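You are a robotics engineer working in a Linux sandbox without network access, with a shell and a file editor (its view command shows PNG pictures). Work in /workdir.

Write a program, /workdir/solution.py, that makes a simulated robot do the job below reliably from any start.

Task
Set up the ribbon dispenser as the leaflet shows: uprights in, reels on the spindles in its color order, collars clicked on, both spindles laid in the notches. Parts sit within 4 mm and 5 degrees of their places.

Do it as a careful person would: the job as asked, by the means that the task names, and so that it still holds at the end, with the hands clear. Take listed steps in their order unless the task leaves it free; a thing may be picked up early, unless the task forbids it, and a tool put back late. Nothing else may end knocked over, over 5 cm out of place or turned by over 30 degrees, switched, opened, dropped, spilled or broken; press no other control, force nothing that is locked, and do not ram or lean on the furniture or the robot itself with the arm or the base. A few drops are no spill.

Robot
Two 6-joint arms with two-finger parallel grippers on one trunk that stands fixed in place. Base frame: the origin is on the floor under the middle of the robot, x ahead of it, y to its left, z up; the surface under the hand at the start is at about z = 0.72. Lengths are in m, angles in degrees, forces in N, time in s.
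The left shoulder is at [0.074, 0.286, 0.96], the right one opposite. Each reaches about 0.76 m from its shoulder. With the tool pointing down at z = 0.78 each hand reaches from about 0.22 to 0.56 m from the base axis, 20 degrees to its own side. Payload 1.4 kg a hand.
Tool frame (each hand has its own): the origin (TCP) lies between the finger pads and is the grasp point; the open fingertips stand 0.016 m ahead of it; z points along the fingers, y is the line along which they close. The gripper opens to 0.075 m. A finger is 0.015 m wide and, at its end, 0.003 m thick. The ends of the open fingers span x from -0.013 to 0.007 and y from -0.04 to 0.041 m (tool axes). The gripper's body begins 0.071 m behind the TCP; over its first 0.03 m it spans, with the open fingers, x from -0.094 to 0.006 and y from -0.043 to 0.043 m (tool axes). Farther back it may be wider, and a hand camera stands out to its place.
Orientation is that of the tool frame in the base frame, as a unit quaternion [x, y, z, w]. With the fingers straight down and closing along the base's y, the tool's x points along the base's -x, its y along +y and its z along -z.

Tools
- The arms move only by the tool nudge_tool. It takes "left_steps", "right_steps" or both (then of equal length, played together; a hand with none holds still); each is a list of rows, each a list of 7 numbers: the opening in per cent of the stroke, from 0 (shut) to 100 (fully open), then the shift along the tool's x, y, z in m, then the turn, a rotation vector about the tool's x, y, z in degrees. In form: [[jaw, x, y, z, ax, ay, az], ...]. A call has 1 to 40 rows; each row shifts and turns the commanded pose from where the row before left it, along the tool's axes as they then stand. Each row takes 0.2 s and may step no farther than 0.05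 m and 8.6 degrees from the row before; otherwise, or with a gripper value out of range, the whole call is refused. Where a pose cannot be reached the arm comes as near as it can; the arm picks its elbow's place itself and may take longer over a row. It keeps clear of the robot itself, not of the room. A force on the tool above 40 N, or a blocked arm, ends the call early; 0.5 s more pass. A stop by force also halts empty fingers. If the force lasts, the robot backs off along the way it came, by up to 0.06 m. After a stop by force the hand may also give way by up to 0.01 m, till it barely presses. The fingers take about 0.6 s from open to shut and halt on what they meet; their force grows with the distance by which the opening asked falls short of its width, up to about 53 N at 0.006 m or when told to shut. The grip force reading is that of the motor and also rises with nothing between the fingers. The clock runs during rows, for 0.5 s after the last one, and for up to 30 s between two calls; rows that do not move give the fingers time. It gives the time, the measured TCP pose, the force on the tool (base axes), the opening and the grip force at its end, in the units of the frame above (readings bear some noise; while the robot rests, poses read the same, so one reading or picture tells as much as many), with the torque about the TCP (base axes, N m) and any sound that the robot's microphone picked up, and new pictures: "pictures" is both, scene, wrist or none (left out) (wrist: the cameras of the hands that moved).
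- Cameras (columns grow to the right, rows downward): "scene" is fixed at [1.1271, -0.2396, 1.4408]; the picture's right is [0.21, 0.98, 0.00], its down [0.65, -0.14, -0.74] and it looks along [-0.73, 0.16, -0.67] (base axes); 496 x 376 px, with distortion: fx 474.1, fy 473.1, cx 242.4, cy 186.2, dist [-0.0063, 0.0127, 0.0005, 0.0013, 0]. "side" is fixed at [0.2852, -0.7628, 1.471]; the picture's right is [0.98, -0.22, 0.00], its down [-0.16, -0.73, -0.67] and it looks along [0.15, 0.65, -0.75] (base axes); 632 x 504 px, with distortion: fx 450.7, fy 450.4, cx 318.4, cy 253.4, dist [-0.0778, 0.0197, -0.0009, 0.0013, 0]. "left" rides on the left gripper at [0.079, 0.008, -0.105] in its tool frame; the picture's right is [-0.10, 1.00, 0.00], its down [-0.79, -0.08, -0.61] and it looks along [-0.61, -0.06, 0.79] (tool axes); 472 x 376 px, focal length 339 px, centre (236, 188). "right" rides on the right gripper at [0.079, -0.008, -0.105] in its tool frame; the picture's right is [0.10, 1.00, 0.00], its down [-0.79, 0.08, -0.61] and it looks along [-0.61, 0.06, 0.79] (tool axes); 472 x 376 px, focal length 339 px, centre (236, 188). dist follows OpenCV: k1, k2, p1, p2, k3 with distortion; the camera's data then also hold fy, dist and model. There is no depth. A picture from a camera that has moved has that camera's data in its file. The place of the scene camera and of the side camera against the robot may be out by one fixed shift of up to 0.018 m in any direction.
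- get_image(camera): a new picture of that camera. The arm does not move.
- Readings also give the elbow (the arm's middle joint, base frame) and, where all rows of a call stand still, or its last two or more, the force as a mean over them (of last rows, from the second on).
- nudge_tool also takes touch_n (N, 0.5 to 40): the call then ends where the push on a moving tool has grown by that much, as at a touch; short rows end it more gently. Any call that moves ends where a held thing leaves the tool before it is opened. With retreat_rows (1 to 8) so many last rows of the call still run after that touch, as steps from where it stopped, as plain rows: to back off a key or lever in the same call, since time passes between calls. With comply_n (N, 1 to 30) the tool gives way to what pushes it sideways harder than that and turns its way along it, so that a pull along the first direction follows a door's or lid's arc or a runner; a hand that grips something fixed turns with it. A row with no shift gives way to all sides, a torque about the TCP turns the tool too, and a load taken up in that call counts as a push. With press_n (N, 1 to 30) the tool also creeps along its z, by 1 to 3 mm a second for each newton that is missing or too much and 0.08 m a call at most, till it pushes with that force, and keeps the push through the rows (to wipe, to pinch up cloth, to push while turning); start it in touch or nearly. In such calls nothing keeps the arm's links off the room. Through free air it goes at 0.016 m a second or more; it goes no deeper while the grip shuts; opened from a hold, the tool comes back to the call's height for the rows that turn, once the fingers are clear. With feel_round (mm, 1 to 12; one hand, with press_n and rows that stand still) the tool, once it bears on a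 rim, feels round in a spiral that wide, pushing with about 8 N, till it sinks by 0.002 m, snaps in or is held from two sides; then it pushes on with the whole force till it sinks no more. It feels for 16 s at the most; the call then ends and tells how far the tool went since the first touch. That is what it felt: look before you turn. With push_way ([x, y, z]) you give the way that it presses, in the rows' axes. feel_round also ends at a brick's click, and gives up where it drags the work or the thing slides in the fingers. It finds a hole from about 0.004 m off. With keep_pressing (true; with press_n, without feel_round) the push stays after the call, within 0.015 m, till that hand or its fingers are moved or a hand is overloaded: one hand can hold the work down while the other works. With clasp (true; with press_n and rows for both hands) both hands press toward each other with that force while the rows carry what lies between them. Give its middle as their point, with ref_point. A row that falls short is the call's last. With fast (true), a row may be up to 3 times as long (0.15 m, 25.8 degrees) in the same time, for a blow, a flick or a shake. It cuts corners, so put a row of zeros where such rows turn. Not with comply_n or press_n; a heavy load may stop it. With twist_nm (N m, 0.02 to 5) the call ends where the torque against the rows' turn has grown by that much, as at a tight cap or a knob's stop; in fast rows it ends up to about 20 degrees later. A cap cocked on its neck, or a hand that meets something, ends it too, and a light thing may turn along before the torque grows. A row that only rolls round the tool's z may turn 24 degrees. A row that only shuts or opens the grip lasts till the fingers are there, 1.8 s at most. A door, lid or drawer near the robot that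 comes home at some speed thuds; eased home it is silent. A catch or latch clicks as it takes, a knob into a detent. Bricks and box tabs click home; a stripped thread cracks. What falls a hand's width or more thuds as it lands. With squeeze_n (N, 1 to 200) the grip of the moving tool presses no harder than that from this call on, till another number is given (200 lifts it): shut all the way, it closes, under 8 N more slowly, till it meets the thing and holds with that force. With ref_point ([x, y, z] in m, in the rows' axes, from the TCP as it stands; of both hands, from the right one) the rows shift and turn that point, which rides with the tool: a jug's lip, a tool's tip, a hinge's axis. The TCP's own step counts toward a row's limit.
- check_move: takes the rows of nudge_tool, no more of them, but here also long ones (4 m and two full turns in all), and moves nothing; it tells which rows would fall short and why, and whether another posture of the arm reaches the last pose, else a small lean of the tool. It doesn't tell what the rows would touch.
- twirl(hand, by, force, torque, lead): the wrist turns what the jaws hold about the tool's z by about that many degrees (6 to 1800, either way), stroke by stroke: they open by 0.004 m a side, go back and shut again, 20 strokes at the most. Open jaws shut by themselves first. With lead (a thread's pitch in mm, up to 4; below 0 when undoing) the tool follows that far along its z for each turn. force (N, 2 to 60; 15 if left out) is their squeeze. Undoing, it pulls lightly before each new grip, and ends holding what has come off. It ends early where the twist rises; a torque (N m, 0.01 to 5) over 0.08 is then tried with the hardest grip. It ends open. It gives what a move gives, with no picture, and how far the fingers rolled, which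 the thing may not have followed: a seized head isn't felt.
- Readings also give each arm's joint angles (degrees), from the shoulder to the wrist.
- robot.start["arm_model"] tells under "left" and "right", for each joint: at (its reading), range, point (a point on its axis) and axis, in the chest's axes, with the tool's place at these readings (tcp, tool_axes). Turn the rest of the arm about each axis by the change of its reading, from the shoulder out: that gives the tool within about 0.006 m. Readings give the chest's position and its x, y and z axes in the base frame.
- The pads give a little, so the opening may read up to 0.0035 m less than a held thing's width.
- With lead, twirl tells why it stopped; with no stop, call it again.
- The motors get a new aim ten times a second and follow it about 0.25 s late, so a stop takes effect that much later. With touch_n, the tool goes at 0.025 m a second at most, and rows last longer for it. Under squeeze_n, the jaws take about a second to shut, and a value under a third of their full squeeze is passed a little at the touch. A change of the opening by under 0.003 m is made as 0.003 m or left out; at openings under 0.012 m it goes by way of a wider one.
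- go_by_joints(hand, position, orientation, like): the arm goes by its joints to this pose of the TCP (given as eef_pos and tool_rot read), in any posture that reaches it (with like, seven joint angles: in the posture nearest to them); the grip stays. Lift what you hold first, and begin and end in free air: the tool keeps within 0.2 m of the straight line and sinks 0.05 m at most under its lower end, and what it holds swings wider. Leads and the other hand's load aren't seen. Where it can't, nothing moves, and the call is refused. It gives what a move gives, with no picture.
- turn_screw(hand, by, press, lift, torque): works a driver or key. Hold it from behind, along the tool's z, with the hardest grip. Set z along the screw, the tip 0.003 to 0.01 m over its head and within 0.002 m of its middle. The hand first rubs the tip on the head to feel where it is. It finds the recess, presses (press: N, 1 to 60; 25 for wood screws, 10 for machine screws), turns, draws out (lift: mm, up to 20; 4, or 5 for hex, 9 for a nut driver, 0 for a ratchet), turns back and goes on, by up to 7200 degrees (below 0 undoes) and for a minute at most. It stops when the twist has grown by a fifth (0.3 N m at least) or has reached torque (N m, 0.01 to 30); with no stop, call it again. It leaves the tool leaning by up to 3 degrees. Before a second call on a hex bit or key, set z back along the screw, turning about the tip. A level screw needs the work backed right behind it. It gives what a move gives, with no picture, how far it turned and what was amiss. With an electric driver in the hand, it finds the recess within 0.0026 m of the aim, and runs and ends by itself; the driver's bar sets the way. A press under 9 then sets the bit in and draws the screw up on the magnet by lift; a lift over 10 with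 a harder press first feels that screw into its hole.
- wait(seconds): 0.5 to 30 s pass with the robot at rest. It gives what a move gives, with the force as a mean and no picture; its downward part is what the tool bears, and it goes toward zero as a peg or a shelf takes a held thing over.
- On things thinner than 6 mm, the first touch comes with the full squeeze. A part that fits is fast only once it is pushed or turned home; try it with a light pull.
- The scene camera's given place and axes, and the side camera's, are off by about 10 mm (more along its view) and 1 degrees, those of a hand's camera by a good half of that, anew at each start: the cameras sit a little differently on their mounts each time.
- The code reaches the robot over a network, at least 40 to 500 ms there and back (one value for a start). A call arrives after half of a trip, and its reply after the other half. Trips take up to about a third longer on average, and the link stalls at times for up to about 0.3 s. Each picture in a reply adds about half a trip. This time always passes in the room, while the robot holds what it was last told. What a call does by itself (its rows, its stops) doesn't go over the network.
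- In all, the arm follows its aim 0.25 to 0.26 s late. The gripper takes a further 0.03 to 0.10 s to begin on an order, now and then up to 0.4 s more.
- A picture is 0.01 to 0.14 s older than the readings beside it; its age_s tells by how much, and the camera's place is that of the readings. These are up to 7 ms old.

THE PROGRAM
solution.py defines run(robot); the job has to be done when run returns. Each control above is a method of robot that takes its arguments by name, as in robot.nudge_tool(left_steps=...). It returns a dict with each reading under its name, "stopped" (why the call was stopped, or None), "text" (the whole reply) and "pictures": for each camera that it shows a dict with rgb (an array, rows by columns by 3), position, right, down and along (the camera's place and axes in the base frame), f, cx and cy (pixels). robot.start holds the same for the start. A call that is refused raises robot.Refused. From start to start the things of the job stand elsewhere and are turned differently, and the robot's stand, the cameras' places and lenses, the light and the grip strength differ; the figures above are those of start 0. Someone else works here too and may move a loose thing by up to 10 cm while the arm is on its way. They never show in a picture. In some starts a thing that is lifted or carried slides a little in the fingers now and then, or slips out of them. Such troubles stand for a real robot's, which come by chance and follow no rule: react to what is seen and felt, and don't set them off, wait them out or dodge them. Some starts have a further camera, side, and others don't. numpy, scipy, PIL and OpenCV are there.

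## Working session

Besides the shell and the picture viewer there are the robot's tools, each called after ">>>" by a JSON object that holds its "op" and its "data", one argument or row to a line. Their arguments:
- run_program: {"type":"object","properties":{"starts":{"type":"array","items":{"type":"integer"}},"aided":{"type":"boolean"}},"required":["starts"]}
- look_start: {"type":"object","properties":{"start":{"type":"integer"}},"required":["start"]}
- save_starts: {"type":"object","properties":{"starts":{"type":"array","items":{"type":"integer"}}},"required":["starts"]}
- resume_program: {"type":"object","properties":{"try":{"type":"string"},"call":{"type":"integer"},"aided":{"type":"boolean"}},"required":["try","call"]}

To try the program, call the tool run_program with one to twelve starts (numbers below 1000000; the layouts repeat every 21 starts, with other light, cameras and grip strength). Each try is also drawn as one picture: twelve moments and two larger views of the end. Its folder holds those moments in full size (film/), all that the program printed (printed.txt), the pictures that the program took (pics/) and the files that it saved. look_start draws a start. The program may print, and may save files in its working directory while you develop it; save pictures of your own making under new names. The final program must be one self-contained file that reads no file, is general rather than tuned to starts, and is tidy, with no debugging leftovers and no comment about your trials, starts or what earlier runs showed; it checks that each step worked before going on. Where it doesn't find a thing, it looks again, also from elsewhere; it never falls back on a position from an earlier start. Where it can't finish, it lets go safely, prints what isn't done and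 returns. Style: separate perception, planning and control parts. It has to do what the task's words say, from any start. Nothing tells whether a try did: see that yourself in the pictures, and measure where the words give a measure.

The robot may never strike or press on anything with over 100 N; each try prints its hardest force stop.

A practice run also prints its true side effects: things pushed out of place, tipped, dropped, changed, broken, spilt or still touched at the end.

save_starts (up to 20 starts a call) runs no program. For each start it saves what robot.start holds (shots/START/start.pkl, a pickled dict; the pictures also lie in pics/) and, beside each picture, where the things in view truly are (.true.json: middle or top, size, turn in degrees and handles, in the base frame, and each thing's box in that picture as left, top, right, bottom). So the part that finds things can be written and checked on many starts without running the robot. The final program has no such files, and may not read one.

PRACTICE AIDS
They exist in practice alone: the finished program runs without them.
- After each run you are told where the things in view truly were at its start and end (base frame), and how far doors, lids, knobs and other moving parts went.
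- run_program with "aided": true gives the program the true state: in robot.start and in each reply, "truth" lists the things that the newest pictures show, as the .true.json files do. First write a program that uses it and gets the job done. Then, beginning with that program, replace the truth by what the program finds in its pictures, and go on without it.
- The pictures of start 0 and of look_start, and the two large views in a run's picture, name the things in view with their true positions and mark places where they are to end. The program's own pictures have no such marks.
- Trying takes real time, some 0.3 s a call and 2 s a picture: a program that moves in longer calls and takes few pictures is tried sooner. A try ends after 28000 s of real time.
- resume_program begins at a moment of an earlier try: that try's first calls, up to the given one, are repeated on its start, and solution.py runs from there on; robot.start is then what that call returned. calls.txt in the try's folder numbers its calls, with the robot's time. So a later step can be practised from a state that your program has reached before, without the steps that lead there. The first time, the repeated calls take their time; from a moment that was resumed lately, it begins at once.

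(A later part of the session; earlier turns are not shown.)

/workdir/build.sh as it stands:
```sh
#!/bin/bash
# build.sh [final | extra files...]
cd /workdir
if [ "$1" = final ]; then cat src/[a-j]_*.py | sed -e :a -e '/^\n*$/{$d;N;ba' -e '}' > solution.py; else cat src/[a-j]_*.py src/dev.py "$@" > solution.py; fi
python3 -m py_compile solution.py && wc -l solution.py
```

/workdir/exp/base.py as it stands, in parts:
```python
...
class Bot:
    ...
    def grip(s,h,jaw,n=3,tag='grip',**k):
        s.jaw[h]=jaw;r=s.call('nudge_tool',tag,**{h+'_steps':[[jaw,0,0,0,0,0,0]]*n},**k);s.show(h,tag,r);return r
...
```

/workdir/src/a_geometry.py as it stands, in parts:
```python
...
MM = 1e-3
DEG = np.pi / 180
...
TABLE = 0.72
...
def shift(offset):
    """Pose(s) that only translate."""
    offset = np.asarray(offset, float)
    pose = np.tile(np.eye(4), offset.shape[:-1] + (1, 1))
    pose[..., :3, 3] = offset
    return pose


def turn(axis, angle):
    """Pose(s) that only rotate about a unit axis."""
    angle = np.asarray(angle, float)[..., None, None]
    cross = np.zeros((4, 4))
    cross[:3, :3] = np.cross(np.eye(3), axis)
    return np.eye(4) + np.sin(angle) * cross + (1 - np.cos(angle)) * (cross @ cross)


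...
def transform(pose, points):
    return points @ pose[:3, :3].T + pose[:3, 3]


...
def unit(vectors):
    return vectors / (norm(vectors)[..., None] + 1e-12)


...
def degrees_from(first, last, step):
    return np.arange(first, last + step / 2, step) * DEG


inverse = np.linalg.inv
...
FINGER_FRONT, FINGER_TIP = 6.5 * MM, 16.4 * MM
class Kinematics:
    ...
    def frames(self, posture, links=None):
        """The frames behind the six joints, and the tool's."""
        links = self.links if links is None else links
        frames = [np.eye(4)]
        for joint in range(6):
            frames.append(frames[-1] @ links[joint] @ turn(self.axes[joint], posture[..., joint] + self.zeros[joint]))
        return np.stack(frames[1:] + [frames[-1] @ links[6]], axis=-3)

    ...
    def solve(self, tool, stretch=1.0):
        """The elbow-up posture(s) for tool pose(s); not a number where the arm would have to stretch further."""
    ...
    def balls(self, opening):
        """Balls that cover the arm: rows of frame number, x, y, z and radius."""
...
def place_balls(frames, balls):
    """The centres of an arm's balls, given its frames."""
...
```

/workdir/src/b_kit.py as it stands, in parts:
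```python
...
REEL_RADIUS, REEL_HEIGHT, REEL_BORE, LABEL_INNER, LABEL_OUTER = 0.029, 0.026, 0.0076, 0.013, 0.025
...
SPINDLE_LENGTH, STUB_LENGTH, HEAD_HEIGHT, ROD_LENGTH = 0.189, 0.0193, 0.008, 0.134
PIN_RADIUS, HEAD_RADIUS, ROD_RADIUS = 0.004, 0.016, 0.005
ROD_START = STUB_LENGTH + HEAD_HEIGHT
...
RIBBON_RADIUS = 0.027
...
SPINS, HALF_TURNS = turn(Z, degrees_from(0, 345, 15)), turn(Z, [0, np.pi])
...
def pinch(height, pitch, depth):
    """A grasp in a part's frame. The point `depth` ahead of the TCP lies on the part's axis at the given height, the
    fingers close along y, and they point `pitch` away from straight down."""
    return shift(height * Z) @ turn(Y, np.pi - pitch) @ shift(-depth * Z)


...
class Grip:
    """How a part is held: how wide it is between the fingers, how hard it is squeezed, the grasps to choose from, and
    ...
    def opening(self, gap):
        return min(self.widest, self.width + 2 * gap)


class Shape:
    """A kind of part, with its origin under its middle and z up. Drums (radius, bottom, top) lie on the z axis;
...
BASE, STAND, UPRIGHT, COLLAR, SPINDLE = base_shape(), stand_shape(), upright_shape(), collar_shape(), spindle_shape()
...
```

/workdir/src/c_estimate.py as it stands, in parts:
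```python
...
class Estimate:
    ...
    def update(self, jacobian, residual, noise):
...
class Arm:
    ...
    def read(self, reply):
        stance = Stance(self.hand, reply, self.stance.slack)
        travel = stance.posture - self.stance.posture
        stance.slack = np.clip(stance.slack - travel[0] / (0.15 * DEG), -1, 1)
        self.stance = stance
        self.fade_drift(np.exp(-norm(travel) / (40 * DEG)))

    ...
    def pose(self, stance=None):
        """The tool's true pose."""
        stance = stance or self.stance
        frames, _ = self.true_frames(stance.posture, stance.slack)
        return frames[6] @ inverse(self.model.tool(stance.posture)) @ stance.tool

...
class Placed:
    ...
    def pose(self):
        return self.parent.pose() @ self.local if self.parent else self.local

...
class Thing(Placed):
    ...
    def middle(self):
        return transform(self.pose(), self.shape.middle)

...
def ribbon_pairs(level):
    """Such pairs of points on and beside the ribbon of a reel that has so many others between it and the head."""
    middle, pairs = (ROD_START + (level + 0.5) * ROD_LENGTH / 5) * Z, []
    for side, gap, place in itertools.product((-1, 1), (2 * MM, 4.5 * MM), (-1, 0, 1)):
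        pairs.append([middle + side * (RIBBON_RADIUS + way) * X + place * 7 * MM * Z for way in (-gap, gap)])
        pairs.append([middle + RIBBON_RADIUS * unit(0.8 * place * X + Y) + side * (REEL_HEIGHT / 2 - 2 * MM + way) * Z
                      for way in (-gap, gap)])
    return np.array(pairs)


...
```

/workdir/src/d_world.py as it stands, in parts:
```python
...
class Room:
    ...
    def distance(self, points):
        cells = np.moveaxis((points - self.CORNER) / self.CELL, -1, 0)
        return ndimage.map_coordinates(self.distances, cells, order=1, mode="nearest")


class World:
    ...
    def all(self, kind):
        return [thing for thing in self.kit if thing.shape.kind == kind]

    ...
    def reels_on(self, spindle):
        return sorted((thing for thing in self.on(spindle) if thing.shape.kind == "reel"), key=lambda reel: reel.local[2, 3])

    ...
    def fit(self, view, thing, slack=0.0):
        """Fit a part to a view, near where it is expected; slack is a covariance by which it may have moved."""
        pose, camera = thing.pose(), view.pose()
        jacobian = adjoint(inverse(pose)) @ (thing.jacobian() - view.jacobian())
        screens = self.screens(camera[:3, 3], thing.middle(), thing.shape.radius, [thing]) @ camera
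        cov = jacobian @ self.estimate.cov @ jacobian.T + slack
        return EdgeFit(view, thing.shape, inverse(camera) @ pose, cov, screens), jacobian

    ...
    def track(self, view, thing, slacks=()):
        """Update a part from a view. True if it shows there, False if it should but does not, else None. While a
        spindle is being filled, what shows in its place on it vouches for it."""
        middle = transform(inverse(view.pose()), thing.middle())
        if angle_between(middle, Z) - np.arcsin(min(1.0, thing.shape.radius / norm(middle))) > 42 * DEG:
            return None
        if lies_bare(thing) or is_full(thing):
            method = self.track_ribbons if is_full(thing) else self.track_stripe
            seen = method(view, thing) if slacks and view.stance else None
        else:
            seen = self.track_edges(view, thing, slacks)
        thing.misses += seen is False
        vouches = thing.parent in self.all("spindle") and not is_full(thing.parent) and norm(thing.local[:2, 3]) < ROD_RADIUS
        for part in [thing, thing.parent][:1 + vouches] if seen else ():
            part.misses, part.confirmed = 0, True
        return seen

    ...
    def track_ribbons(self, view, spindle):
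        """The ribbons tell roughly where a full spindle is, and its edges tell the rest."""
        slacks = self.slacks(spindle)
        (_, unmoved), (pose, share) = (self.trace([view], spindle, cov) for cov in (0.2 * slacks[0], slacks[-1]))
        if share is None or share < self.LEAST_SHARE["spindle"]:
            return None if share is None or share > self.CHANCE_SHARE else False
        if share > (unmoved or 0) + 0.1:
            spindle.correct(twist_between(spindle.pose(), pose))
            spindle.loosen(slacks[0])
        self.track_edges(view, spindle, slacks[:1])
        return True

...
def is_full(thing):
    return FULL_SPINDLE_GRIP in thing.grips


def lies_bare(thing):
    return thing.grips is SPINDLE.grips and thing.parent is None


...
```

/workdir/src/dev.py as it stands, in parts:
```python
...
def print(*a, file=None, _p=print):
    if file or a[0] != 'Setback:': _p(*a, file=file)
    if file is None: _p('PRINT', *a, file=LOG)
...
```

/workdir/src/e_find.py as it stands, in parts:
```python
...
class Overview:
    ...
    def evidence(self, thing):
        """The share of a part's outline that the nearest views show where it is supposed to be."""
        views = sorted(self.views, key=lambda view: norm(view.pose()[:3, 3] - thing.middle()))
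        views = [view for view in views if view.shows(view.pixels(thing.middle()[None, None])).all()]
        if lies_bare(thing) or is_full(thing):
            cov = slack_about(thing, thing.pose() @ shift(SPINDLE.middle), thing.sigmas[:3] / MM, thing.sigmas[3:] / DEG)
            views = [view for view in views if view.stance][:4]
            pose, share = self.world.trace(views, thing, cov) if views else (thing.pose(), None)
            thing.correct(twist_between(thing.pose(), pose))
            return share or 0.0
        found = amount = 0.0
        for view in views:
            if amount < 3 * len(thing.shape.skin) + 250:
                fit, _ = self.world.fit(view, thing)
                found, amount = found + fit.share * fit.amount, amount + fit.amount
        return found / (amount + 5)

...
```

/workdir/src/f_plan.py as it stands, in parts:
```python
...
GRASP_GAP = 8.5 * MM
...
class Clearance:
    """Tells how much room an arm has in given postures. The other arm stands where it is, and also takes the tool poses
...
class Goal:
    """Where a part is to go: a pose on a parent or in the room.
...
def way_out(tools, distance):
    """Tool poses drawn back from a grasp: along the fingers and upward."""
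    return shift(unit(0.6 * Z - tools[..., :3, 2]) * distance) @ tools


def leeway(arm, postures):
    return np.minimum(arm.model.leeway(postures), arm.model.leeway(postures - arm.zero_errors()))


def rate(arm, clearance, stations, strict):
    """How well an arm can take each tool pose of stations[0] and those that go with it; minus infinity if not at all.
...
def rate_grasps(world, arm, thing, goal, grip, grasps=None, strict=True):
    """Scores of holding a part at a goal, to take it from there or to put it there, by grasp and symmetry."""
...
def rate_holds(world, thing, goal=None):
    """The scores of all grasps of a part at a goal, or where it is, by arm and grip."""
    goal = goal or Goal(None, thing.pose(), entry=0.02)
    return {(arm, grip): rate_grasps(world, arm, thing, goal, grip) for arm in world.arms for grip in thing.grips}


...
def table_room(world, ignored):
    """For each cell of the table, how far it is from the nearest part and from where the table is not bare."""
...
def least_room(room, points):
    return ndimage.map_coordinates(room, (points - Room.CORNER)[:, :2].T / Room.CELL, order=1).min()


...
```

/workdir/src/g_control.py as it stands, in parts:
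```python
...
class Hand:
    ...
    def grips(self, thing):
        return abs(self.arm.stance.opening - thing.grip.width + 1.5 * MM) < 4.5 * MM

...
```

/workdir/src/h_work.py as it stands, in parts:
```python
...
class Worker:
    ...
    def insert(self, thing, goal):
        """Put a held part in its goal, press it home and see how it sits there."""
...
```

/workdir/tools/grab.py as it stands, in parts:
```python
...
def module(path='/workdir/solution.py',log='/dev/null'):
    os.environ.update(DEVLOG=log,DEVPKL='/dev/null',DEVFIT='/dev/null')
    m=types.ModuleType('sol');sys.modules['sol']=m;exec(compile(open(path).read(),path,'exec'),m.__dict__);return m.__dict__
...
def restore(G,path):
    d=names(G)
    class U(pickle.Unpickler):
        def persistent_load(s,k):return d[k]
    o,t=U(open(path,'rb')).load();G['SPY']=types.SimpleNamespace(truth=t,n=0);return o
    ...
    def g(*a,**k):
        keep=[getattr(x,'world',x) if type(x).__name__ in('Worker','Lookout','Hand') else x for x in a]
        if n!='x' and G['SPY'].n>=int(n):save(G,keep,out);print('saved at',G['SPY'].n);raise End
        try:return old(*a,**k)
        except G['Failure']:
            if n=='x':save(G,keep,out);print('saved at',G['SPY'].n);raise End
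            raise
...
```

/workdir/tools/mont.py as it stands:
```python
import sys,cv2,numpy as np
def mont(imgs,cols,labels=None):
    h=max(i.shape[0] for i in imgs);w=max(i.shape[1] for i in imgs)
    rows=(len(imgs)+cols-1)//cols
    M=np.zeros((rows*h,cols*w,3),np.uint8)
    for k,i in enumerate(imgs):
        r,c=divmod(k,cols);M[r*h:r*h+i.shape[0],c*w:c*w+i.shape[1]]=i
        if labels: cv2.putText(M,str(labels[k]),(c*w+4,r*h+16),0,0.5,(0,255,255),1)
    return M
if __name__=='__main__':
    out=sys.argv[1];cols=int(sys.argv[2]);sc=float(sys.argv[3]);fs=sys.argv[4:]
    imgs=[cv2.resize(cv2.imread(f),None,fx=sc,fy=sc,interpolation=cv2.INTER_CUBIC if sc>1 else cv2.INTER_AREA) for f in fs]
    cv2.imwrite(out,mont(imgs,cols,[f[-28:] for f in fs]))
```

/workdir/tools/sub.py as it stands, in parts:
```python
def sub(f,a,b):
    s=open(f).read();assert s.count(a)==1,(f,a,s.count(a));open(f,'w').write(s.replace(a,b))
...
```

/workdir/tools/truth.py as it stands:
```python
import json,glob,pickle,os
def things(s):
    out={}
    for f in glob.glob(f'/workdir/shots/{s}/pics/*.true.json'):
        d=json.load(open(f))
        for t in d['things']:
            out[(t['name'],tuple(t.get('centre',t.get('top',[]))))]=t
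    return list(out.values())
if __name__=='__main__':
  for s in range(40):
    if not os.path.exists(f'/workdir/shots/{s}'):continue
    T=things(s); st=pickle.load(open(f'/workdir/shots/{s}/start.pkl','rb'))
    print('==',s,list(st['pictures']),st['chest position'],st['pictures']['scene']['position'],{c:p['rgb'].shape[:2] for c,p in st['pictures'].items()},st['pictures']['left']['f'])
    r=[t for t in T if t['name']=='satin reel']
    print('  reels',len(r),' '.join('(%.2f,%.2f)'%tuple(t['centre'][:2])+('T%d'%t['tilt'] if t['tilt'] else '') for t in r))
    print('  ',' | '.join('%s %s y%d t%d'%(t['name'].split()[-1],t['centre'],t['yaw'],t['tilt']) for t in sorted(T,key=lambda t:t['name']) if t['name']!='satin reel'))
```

```bash
cd /workdir && cat tools/sub.py && python3 - <<'E'
import sys;sys.path.insert(0,'tools')
from sub import *
sub('c_estimate','''    middle, pairs = (ROD_START + (level + 0.5) * ROD_LENGTH / 5) * Z, []
    for side, gap, place in itertools.product((-1, 1), (2 * MM, 4.5 * MM), (-1, 0, 1)):
        pairs.append([middle + side * (RIBBON_RADIUS + way) * X + place * 7 * MM * Z for way in (-gap, gap)])
        pairs.append([middle + RIBBON_RADIUS * unit(0.8 * place * X + Y) + side * (REEL_HEIGHT / 2 - 2 * MM + way) * Z
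                      for way in (-gap, gap)])
''','''    middle, pairs = (ROD_START + (level + 0.5) * (REEL_HEIGHT + 0.4 * MM)) * Z, []
    for side, gap, place in itertools.product((-1, 1), (0, 3 * MM), (-1, 0, 1)):
        outward, rim = unit(0.8 * place * X + Y), middle + side * REEL_HEIGHT / 2 * Z
        pairs.append([middle + side * (RIBBON_RADIUS + way * (gap + 2 * MM)) * X + place * 7 * MM * Z for way in (-1, 1)])
        pairs.append([rim + RIBBON_RADIUS * outward - side * (gap + 6 * MM) * Z, rim + REEL_RADIUS * outward + side * gap * Z])
''')
sub('d_world','''True if it shows there, False if it should but does not, else None. While a
        spindle is being filled, what shows in its place on it vouches for it."""''','''True if it shows there, False if it should but does not, else None. What shows in
        its place on a standing spindle vouches for that too."""''')
sub('d_world','''        if lies_bare(thing) or is_full(thing):
            method''','''        if lies_bare(thing) or lies_full(thing):
            method''')
sub('d_world','''thing.parent in self.all("spindle") and not is_full(thing.parent) and norm''','''thing.parent in self.all("spindle") and not lies_full(thing.parent) and norm''')
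sub('d_world','''        """The ribbons tell roughly where a full spindle is, and its edges tell the rest."""
        slacks''','''        """In a view from the side, the ribbons tell roughly where a full spindle is, and its edges tell the rest."""
        if abs(unit(spindle.middle() - view.pose()[:3, 3]) @ spindle.pose()[:3, 2]) > 0.7:
            return None
        slacks''')
sub('d_world','''def lies_bare(thing):''','''def lies_full(thing):
    return is_full(thing) and abs(thing.pose()[2, 2]) < 0.7


def lies_bare(thing):''')
sub('e_find','''        if lies_bare(thing) or is_full(thing):''','''        if lies_bare(thing) or lies_full(thing):''')
sub('e_find','''                fit, _ = self.world.fit(view, thing)''','''                fit, _ = self.world.fit(view, [thing, *self.world.reels_on(thing)][-1])''')
sub('e_find','''show where it is supposed to be."""''','''show where it is supposed to be. Of a standing spindle
        with reels, the top reel counts."""''')
E
./build.sh && cat tools/ideal.py tools/all.sh
```

```text
def sub(f,a,b):
    s=open(f).read();assert s.count(a)==1,(f,a,s.count(a));open(f,'w').write(s.replace(a,b))
def between(f,a,b,new):
    s=open(f).read();assert s.count(a)==1,(f,a,s.count(a));i=s.index(a);j=s.index(b,i+1) if b else len(s);open(f,'w').write(s[:i]+new+s[j:])
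2374 solution.py
"""ideal.py RUN... : recorded survey, then the whole job with ideal kinematics and sight"""
from fake import *
import time
for run in [os.path.abspath(a) for a in sys.argv[1:] if a.startswith('runs')]:
    n=run.split('start')[-1];os.environ.update(DEVLOG='dev%s.txt'%n,DEVPKL='/dev/null',DEVFIT='/dev/null')
    G=load();f=Fake(run,G,22);L=G['Lookout'];old=L.survey;t0=time.time()
    def survey(s):
        old(s);G['log']('SURVEYED %.0fs'%(time.time()-t0))
        def watch(w,view,*sub):
            for t in w.kit:t.confirmed,t.misses=True,0
            return True
        G['World'].watch=watch;G['Hand'].grips=lambda *a:True
        if os.environ.get('STOP'):raise End
    L.survey=survey;print(n,end=': ')
    try:G['run'](f)
    except End:print()
    sys.stdout.flush()
cd /workdir; python3 $1 runs/012_start{42,43,45,48,49,51} runs/014_start{44,46,50,52} > /tmp/a.txt 2>&1 & python3 $1 runs/012_start{53,54,55,56,57,59} runs/014_start{58,60,61,62} > /tmp/b.txt 2>&1; wait; cat /tmp/a.txt /tmp/b.txt | grep -v "is set up"Traceback (most recent call last):
  File "<stdin>", line 3, in <module>
  File "/workdir/tools/sub.py", line 2, in sub
    s=open(f).read();assert s.count(a)==1,(f,a,s.count(a));open(f,'w').write(s.replace(a,b))
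      ~~~~^^^
FileNotFoundError: [Errno 2] No such file or directory: 'c_estimate'
```

```bash
cd /workdir && cat > tools/sub.py <<'E'
import glob
def _f(f):return f if '/' in f else glob.glob('/workdir/src/%s_*.py'%f[0])[0]
def sub(f,a,b):
    f=_f(f);s=open(f).read();assert s.count(a)==1,(f,a,s.count(a));open(f,'w').write(s.replace(a,b))
def between(f,a,b,new):
    f=_f(f);s=open(f).read();assert s.count(a)==1,(f,a,s.count(a));i=s.index(a);j=s.index(b,i+1) if b else len(s);open(f,'w').write(s[:i]+new+s[j:])
E
cat > ed <<'E'
#!/bin/bash
cd /workdir; (echo "import sys;sys.path.insert(0,'tools');from sub import *"; cat) | python3 - && ./build.sh
E
chmod +x ed; ./ed <<'E'
sub('c','''    middle, pairs = (ROD_START + (level + 0.5) * ROD_LENGTH / 5) * Z, []
    for side, gap, place in itertools.product((-1, 1), (2 * MM, 4.5 * MM), (-1, 0, 1)):
        pairs.append([middle + side * (RIBBON_RADIUS + way) * X + place * 7 * MM * Z for way in (-gap, gap)])
        pairs.append([middle + RIBBON_RADIUS * unit(0.8 * place * X + Y) + side * (REEL_HEIGHT / 2 - 2 * MM + way) * Z
                      for way in (-gap, gap)])
''','''    middle, pairs = (ROD_START + (level + 0.5) * (REEL_HEIGHT + 0.4 * MM)) * Z, []
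    for side, gap, place in itertools.product((-1, 1), (0, 3 * MM), (-1, 0, 1)):
        outward, rim = unit(0.8 * place * X + Y), middle + side * REEL_HEIGHT / 2 * Z
        pairs.append([middle + side * (RIBBON_RADIUS + way * (gap + 2 * MM)) * X + place * 7 * MM * Z for way in (-1, 1)])
        pairs.append([rim + RIBBON_RADIUS * outward - side * (gap + 6 * MM) * Z, rim + REEL_RADIUS * outward + side * gap * Z])
''')
sub('d','''True if it shows there, False if it should but does not, else None. While a
        spindle is being filled, what shows in its place on it vouches for it."""''','''True if it shows there, False if it should but does not, else None. What shows in
        its place on a standing spindle vouches for that too."""''')
sub('d','''        if lies_bare(thing) or is_full(thing):
            method''','''        if lies_bare(thing) or lies_full(thing):
            method''')
sub('d','''thing.parent in self.all("spindle") and not is_full(thing.parent) and norm''','''thing.parent in self.all("spindle") and not lies_full(thing.parent) and norm''')
sub('d','''        """The ribbons tell roughly where a full spindle is, and its edges tell the rest."""
        slacks''','''        """In a view from the side, the ribbons tell roughly where a full spindle is, and its edges tell the rest."""
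        if abs(unit(spindle.middle() - view.pose()[:3, 3]) @ spindle.pose()[:3, 2]) > 0.7:
            return None
        slacks''')
sub('d','''def lies_bare(thing):''','''def lies_full(thing):
    return is_full(thing) and abs(thing.pose()[2, 2]) < 0.7


def lies_bare(thing):''')
sub('e','''        if lies_bare(thing) or is_full(thing):''','''        if lies_bare(thing) or lies_full(thing):''')
sub('e','''                fit, _ = self.world.fit(view, thing)''','''                fit, _ = self.world.fit(view, [thing, *self.world.reels_on(thing)][-1])''')
sub('e','''show where it is supposed to be."""''','''show where it is supposed to be. Of a standing spindle
        with reels, the top reel counts."""''')
E
(python3 tools/ideal.py runs/012_start{51,56,59} > /tmp/a.txt 2>&1 & python3 tools/ideal.py runs/012_start{54,57} >/tmp/b.txt 2>&1; wait; cat /tmp/a.txt /tmp/b.txt); grep -E "PLAN|PRINT" /tmp/fk/dev51.txt /tmp/fk/dev54.txt | cut -c9-150 | head -30
```

```text
2381 solution.py
51: A collar took the full push without a click.
A collar took the full push without a click.
The dispenser is set up.
56: Stopped, because the upright cannot be brought to its place. Not done: uprights in; reels on the spindles; collars clicked on; spindles laid in the notches.
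59: A collar took the full push without a click.
A collar took the full push without a click.
The dispenser is set up.
54: Stopped, because the spindle cannot be brought to its place. Not done: uprights in; reels on the spindles; collars clicked on; spindles laid in the notches.
57: A collar took the full push without a click.
A collar took the full push without a click.
The dispenser is set up.
dev51.txt:  PLAN upright w10 at [282.4 186.9 765. ] -1.76 0.2s right pitch 20 h60 [472.5 -16.  726. ]
dev51.txt:  PLAN upright w66 at [472.5 -16.  765. ] -1.07 0.1s right pitch 0 h74 direct
dev51.txt:  PLAN upright w10 at [326.6 191.3 765. ] -0.22 0.0s left pitch 20 h60 direct
dev51.txt:  PLAN orange reel w58 at [ 405.5 -337.3  733. ] -0.63 0.7s right pitch 0 h19 [350. -20. 720.]
dev51.txt:  PLAN orange reel w58 at [350. -20. 733.] -0.03 0.3s left pitch 44 h20 direct
dev51.txt:  PLAN yellow reel w58 at [ 641.4 -324.   733. ] -0.61 0.6s right pitch 28 h21 [350. -20. 720.]
dev51.txt:  PLAN yellow reel w58 at [350. -20. 733.] -0.00 0.3s left pitch 36 h20 direct
dev51.txt:  PLAN green reel w58 at [ 298.9 -466.2  733. ] -0.64 0.6s right pitch 28 h21 [350. -20. 720.]
dev51.txt:PRINT Setback: the right arm finds no free way
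dev51.txt:  PLAN green reel w58 at [350. -20. 733.] -0.00 0.3s left pitch 36 h20 direct
dev51.txt:  PLAN teal reel w58 at [291.3  33.7 733. ] -0.01 0.3s left pitch 36 h20 direct
dev51.txt:  PLAN blue reel w58 at [ 297.8 -374.2  733. ] -0.62 0.6s right pitch -10 h20 [320.  -0. 720.]
dev51.txt:  PLAN blue reel w58 at [320.  -0. 733.] -0.00 0.4s left pitch 32 h21 direct
dev51.txt:  PLAN spindle w10 at [580.7 248.9 732.4] -0.22 0.2s left pitch -50 h53 direct
dev51.txt:  PLAN red reel w58 at [236.9 -64.2 733. ] -0.40 0.2s left pitch 44 h20 direct
dev51.txt:  PLAN pink reel w58 at [ 401.  -243.1  733.1] -0.00 0.2s right pitch 36 h20 direct
dev51.txt:  PLAN white reel w58 at [ 347.  -101.1  733.1] -0.00 0.4s right pitch 36 h20 direct
dev51.txt:  PLAN purple reel w58 at [ 288.8 -207.1  733. ] -0.00 0.3s left pitch 36 h20 direct
dev51.txt:  PLAN black reel w58 at [ 594.5 -197.9  733. ] -0.00 0.1s right pitch 36 h20 direct
dev51.txt:  PLAN collar w31 at [389.7  41.7 726. ] -0.02 0.3s left pitch 24 h21 direct
dev51.txt:PRINT A collar took the full push without a click.
dev51.txt:  PLAN collar w31 at [408.4 252.6 726. ] -0.00 0.3s left pitch 16 h21 direct
dev51.txt:PRINT A collar took the full push without a click.
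dev51.txt:  PLAN spindle w58 at [550.8 141.6 821.4] -0.26 0.1s left pitch -40 h94 direct
dev51.txt:  PLAN spindle w58 at [425.9 147.  821.4] -0.20 0.1s left pitch -40 h94 direct
dev51.txt:PRINT The dispenser is set up.
dev54.txt:  PLAN green reel w58 at [ 654.7 -195.3  733. ] -0.00 2.5s right pitch 32 h21 [450.  10. 720.]
dev54.txt:  PLAN orange reel w0 at [738.2 -79.6 733. ] -2.31 2.3s right pitch 57 h32 [ 699.4 -224.5  720. ]
dev54.txt:PRINT Setback: the spindle cannot be brought to its place
dev54.txt:PRINT Setback: the spindle cannot be brought to its place
```

```bash
cd /workdir && grep -E "PLAN|PRINT" /tmp/fk/dev56.txt | head -8; python3 tools/mont.py v/a.jpg 2 1.3 shots/12/pics/*scene.png shots/14/pics/*scene.png; cat tools/snap.py; python3 - <<'E'
import sys;sys.path.insert(0,'tools')
from truth import things
for s in (12,14):
  T=things(s);T=T.values() if isinstance(T,dict) else T
  print(s,'; '.join('%s %d,%d'%(t['name'][-7:],t['centre'][0]*1e3,t['centre'][1]*1e3) for t in T))
E
```

```text
  PLAN black reel w0 at [ 737.6 -290.3  732.9] -0.47 2.2s right pitch 49 h33 [ 708.7 -282.6  719.9]
PRINT Setback: the upright cannot be brought to its place
PRINT Setback: the upright cannot be brought to its place
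PRINT Setback: the upright cannot be brought to its place
PRINT Setback: the upright cannot be brought to its place
PRINT Stopped, because the upright cannot be brought to its place. Not done: uprights in; reels on the spindles; collars clicked on; spindles laid in the notches.
"""snap.py RUN... : pickles the world after the recorded survey to /tmp/w/N.pkl"""
from grab import *
os.makedirs('/tmp/w',exist_ok=True)
for run in [a for a in sys.argv[1:] if a.startswith('runs')]:
    n=run.split('start')[-1];G=module();f=Fake(run,G,22);L=G['Lookout'];old=L.survey
    def survey(s):
        old(s);save(G,s.world,'/tmp/w/%d.pkl'%(int(n)%21));raise End
    L.survey=survey
    try:G['run'](f)
    except End:pass
12 er base 600,-20; upright 374,255; upright 418,256; spindle 388,142; in reel 456,-252; in reel 775,-205; in reel 551,-275; in reel 359,-107; in reel 568,-181; spindle 753,83; in reel 736,-79; in reel 449,-103; in reel 652,-195; in reel 552,305; in reel 410,-420;  collar 386,-19
14 er base 654,6; upright 364,236; upright 407,227; spindle 727,236; in reel 373,72; in reel 422,-363; in reel 644,-186; in reel 418,-176; in reel 734,-290; spindle 575,262; in reel 607,-286; in reel 390,-18; in reel 518,-211; in reel 468,100; in reel 366,-271;  collar 480,-69
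```

View /workdir/v/a.jpg

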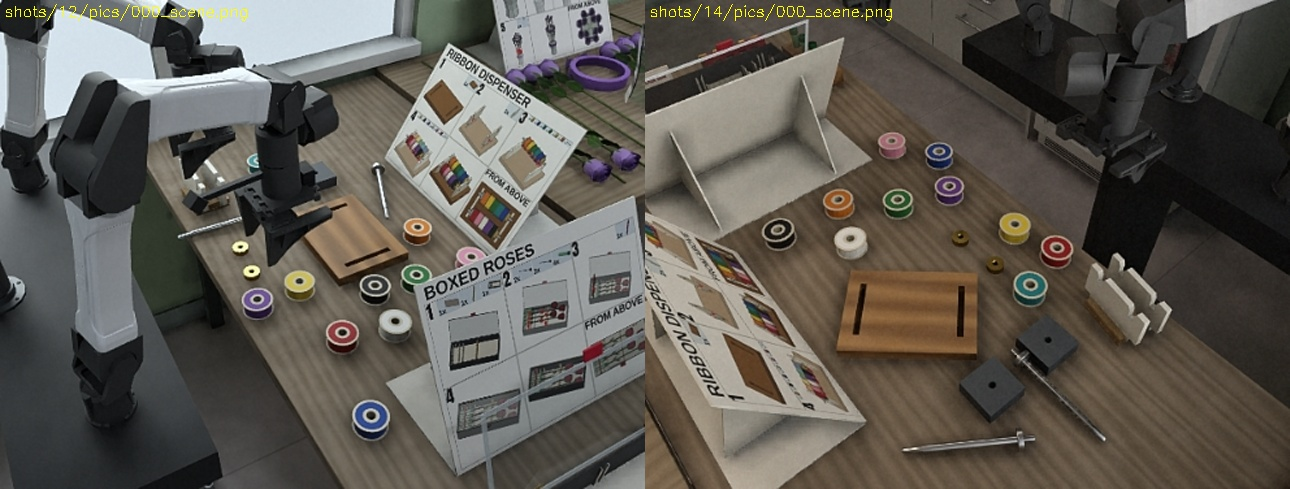

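```bash
cd /workdir && ./ed <<'E'
sub('b','''for pitch in degrees_from(-50, 50, 10)])''','''for pitch in degrees_from(-70, 70, 10)])''')
sub('b','''    return Shape("spindle", edges, (), drums, [Grip(2 * ROD_RADIUS, 200, grasps)], SPINS)''','''    across = pinch(STUB_LENGTH + HEAD_HEIGHT / 2, np.pi / 2, FINGER_TIP + ROD_RADIUS + 1 * MM) @ turn(Z, np.pi / 2)
    by_rod, by_head = Grip(2 * ROD_RADIUS, 200, grasps), Grip(HEAD_HEIGHT, 200, across @ HALF_TURNS, drawback=3.0)
    return Shape("spindle", edges, (), drums, [by_rod, by_head], SPINS)''')
E
bash tools/all.sh tools/snap.py; cd tools; cat > t37.py <<'E'
from grab import *
G=module();globals().update({k:v for k,v in G.items() if k not in('print','__name__')});np.set_printoptions(precision=2)
for L in range(21):
  if L==5:continue
  w=restore(G,'/tmp/w/%d.pkl'%L)
  for s in w.all('spindle'):
    r={(a.hand[0],g.width):round(v.max(),2) for (a,g),v in rate_holds(w,s).items() if v.max()>-9}
    if max(r.values(),default=-9)<-.5:print(L,s.middle(),s.pose()[:3,2],r)
E
python3 t37.py
```

```text
2383 solution.py
8 [0.63 0.09 0.73] [-0.01 -1.   -0.08] {('l', 0.01): np.float64(-0.75), ('l', 0.008): np.float64(-1.51)}
12 [0.76 0.08 0.73] [-0.43 -0.9  -0.09] {}
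15 [0.63 0.05 0.73] [ 0.41  0.91 -0.07] {('l', 0.008): np.float64(-2.24), ('r', 0.01): np.float64(-0.63)}
20 [0.66 0.13 0.73] [-0.    1.   -0.08] {('l', 0.01): np.float64(-0.56), ('l', 0.008): np.float64(-1.52)}
```

```bash
cd /workdir/tools; cat > t38.py <<'E'
from grab import *
G=module();globals().update({k:v for k,v in G.items() if k not in('print','__name__')});np.set_printoptions(precision=3)
w=restore(G,'/tmp/w/12.pkl');s=max(w.all('spindle'),key=lambda s:s.middle()[0])
print([t.middle() for t in w.all('stand')],[w.room.distance(transform(s.pose(),np.array([[0,0,z]]))) for z in(.02,.1,.18)])
H=(.045,.06,.08,.1,.12,.14,.155);P=np.r_[degrees_from(-140,-40,10),degrees_from(40,140,10)]
def show(name,grip,keys):
  for a in w.arms:
    sc=rate_grasps(w,a,s,Goal(None,s.pose(),entry=.02),grip);i,j=np.unravel_index(sc.argmax(),sc.shape)
    T=s.pose()@SPINS@grip.grasps[:,None];lw=leeway(a,a.model.solve(T))
    print(name,a.hand,'%.2f'%sc.max(),np.isfinite(sc).sum(),np.round(keys[i],3),j*15,'leeway %.1f n%d'%(lw.max()/DEG,(lw>0).sum()))
for ov in(5,7):
  k=[(h,p) for h in H for p in P];show('tight%d'%ov,Grip(.01,200,[pinch(h,p,FINGER_TIP-ov*MM) for h,p in k],.02),k)
k=[(h,p,r) for h in H for p in P for r in(-.6,-.3,.3,.6)]
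show('skew',Grip(.026,200,[shift(h*Z)@turn(X,r)@pinch(0,p,FINGER_TIP-8*MM) for h,p,r in k]),k)
show('head',SPINDLE.grips[1],[0,1])
E
python3 t38.py
```

```text
[array([0.527, 0.195, 0.733]), array([0.647, 0.195, 0.733])] [array([0.047]), array([0.081]), array([0.115])]
tight5 left -inf 0 [ 0.045 -2.443] 0 leeway 25.0 n169
tight5 right -inf 0 [ 0.045 -2.443] 0 leeway 8.2 n5
tight7 left -inf 0 [ 0.045 -2.443] 0 leeway 24.2 n158
tight7 right -inf 0 [ 0.045 -2.443] 0 leeway 5.2 n3
skew left -inf 0 [ 0.045 -2.443 -0.6  ] 0 leeway 23.5 n504
skew right -inf 0 [ 0.045 -2.443 -0.6  ] 0 leeway 8.1 n8
head left -inf 0 0 0 leeway 21.9 n2
head right -inf 0 0 0 leeway -57.3 n0
```

```bash
cd /workdir/tools; python3 - <<'E'
s=open('t38.py').read()
s=s.replace("for a in w.arms:","for a in w.arms[:1]:").replace("for ov in","""    C=Clearance(w,a,grip.opening(GRASP_GAP),[s],alone=True);I=np.argwhere(lw>0);T=T[lw>0];c=C(a.model.solve(T));l2=leeway(a,a.model.solve(shift(.04*Z)@T))
    for n in np.argsort(-c)[:4]:
      q=a.model.solve(T[[n]]);b=place_balls(a.model.frames(q),C.balls)[0];z=b[:,2]-C.balls[:,4]-TABLE+C.table_bonus
      print('   ',np.round(keys[I[n][0]],2),'room %.1f table %.1f'%(c[n]*1e3,z.min()*1e3),C.balls[z.argmin(),1:4],'lw %.0f %.0f'%(lw[tuple(I[n])]/DEG,l2[n]/DEG),'z',T[n][2,:3])
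for ov in""")
open('t38.py','w').write(s)
E
python3 t38.py
```

```text
[array([0.527, 0.195, 0.733]), array([0.647, 0.195, 0.733])] [array([0.047]), array([0.081]), array([0.115])]
tight5 left -inf 0 [ 0.045 -2.443] 0 leeway 25.0 n169
    [ 0.08 -1.22] room -6.3 table 4.1 [0.005 0.011 0.015] lw 22 27 z [-0.251 -0.864 -0.437]
    [0.1  1.92] room -7.2 table 3.0 [ 0.005 -0.011  0.015] lw 17 17 z [-0.088  0.864 -0.496]
    [0.12 2.09] room -7.9 table 0.9 [ 0.005 -0.011  0.015] lw 6 14 z [-0.173  0.864 -0.473]
    [ 0.06 -1.22] room -8.7 table 5.8 [0.005 0.011 0.015] lw 20 25 z [-0.251 -0.864 -0.437]
tight7 left -inf 0 [ 0.045 -2.443] 0 leeway 24.2 n158
    [ 0.08 -1.22] room -6.4 table 3.2 [0.005 0.011 0.015] lw 21 26 z [-0.251 -0.864 -0.437]
    [0.1  1.92] room -8.4 table 2.0 [ 0.005 -0.011  0.015] lw 16 17 z [-0.088  0.864 -0.496]
    [0.12 2.09] room -8.8 table -0.0 [ 0.005 -0.011  0.015] lw 4 12 z [-0.173  0.864 -0.473]
    [ 0.06 -1.22] room -9.6 table 4.9 [0.005 0.011 0.015] lw 18 24 z [-0.251 -0.864 -0.437]
skew left -inf 0 [ 0.045 -2.443 -0.6  ] 0 leeway 23.5 n504
    [ 0.06  1.75 -0.6 ] room -4.2 table -4.2 [ 0.005 -0.023  0.015] lw 14 20 z [-0.496  0.762 -0.416]
    [ 0.06  1.57 -0.6 ] room -4.3 table -4.3 [ 0.005 -0.023  0.015] lw 4 11 z [-0.416  0.762 -0.496]
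    [ 0.08  1.92 -0.3 ] room -7.1 table -7.1 [ 0.005 -0.023  0.015] lw 15 22 z [-0.332  0.851 -0.407]
    [ 0.08  1.57 -0.6 ] room -7.4 table -6.1 [ 0.005 -0.023  0.015] lw 8 14 z [-0.416  0.762 -0.496]
head left -inf 0 0 0 leeway 21.9 n2
    1 room -53.9 table -53.9 [ 0.09   0.009 -0.118] lw 22 27 z [-0.963  0.086 -0.256]
    1 room -93.1 table -93.1 [ 0.09   0.009 -0.118] lw 14 23 z [-0.996  0.086  0.002]
```

```bash
cd /workdir/tools; cat > t39.py <<'E'
from grab import *
G=module();globals().update({k:v for k,v in G.items() if k not in('print','__name__')});np.set_printoptions(precision=0)
w=restore(G,'/tmp/w/12.pkl');s=max(w.all('spindle'),key=lambda s:s.middle()[0]);d=np.random.default_rng(0);N=150000
for name,op,ov,sk in(('plain',.027,8,0),('tight',.02,6,0),('sk15',.025,6,15),('sk30',.032,7,30),('sk45',.045,8,45)):
 for a in w.arms:
  h,p,r,sp=d.uniform(.04,.16,N),d.uniform(30,150,N)*DEG*d.choice([-1,1],N),d.choice([-1,1],N)*sk*DEG,d.uniform(0,360,N)*DEG
  T=s.pose()@turn(Z,sp)@shift(np.outer(h,Z))@turn(X,r)@turn(Y,np.pi-p)@shift(-(FINGER_TIP-ov*MM)*Z)
  ok=T[:,2,2]<-.3;T,h,p,r=T[ok],h[ok],p[ok],r[ok]
  C=Clearance(w,a,op,[s],alone=True);sc=rate(a,C,[T,way_out(T,.03),way_out(T,.06),shift(.04*Z)@T],True)
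  print(name,a.hand,np.isfinite(sc).sum(),*['| %.2f h%d p%d r%d roll%d'%(sc[i],h[i]*1e3,p[i]/DEG,r[i]/DEG,np.arcsin(T[i,2,1])/DEG) for i in np.argsort(-sc)[[0,5,30]] if sc[i]>-9])
E
python3 t39.py
```

```text
plain left 0
plain right 0
tight left 4 | -0.93 h72 p-69 r0 roll-50
tight right 0
sk15 left 2 | -1.43 h72 p98 r-14 roll52
sk15 right 0
sk30 left 0
sk30 right 0
sk45 left 0
sk45 right 0
```

```bash
cd /workdir/tools; cat > t39.py <<'E'
from grab import *
G=module();globals().update({k:v for k,v in G.items() if k not in('print','__name__')});np.set_printoptions(precision=0)
w=restore(G,'/tmp/w/12.pkl');s=max(w.all('spindle'),key=lambda s:s.middle()[0]);room=table_room(w,s)
apex=shift(transform(s.pose(),.24*Z));print(w.arms[0].model.root*1e3)
def f(n,P):print(n,'room %.0f'%(least_room(room,transform(P,SPINDLE.skin))*1e3),{a.hand[0]+'%d'%(g.width*1e3):'%.2f'%v.max() for (a,g),v in rate_holds(w,s,Goal(None,P,entry=.02)).items() if v.max()>-9})
for t in(5,10,15,20,25,30,35):f('roll%d'%t,apex@turn(Z,t*DEG)@inverse(apex)@s.pose())
for d in(15,30,45):f('shift%d'%d,shift(np.array([-.9,.43,0])*d*MM)@s.pose())
k=[(h,p,y) for h in(.05,.07,.09) for p in np.r_[degrees_from(-130,-50,20),degrees_from(50,130,20)] for y in(-1,1)]
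g=Grip(0,200,[pinch(h,p,2*MM)@shift(y*9*MM*Y) for h,p,y in k],0)
for a in w.arms:
  sc=rate_grasps(w,a,s,Goal(None,s.pose()),g)
  for i,j in np.argwhere(sc>-9):print(a.hand,'%.2f'%sc[i,j],np.round(k[i],2).tolist(),(s.pose()@SPINS[j]@g.grasps[i])[2]*100)
E
python3 t39.py
```

```text
[ 60. 300. 960.]
roll5 room 29 {}
roll10 room 24 {}
roll15 room 19 {'l8': '-2.20'}
roll20 room 13 {'l8': '-1.52'}
roll25 room -1 {'l10': '-1.13'}
roll30 room -11 {'l10': '-0.72'}
roll35 room -13 {'l10': '-0.46'}
shift15 room 21 {}
shift30 room 8 {}
shift45 room -5 {}
```

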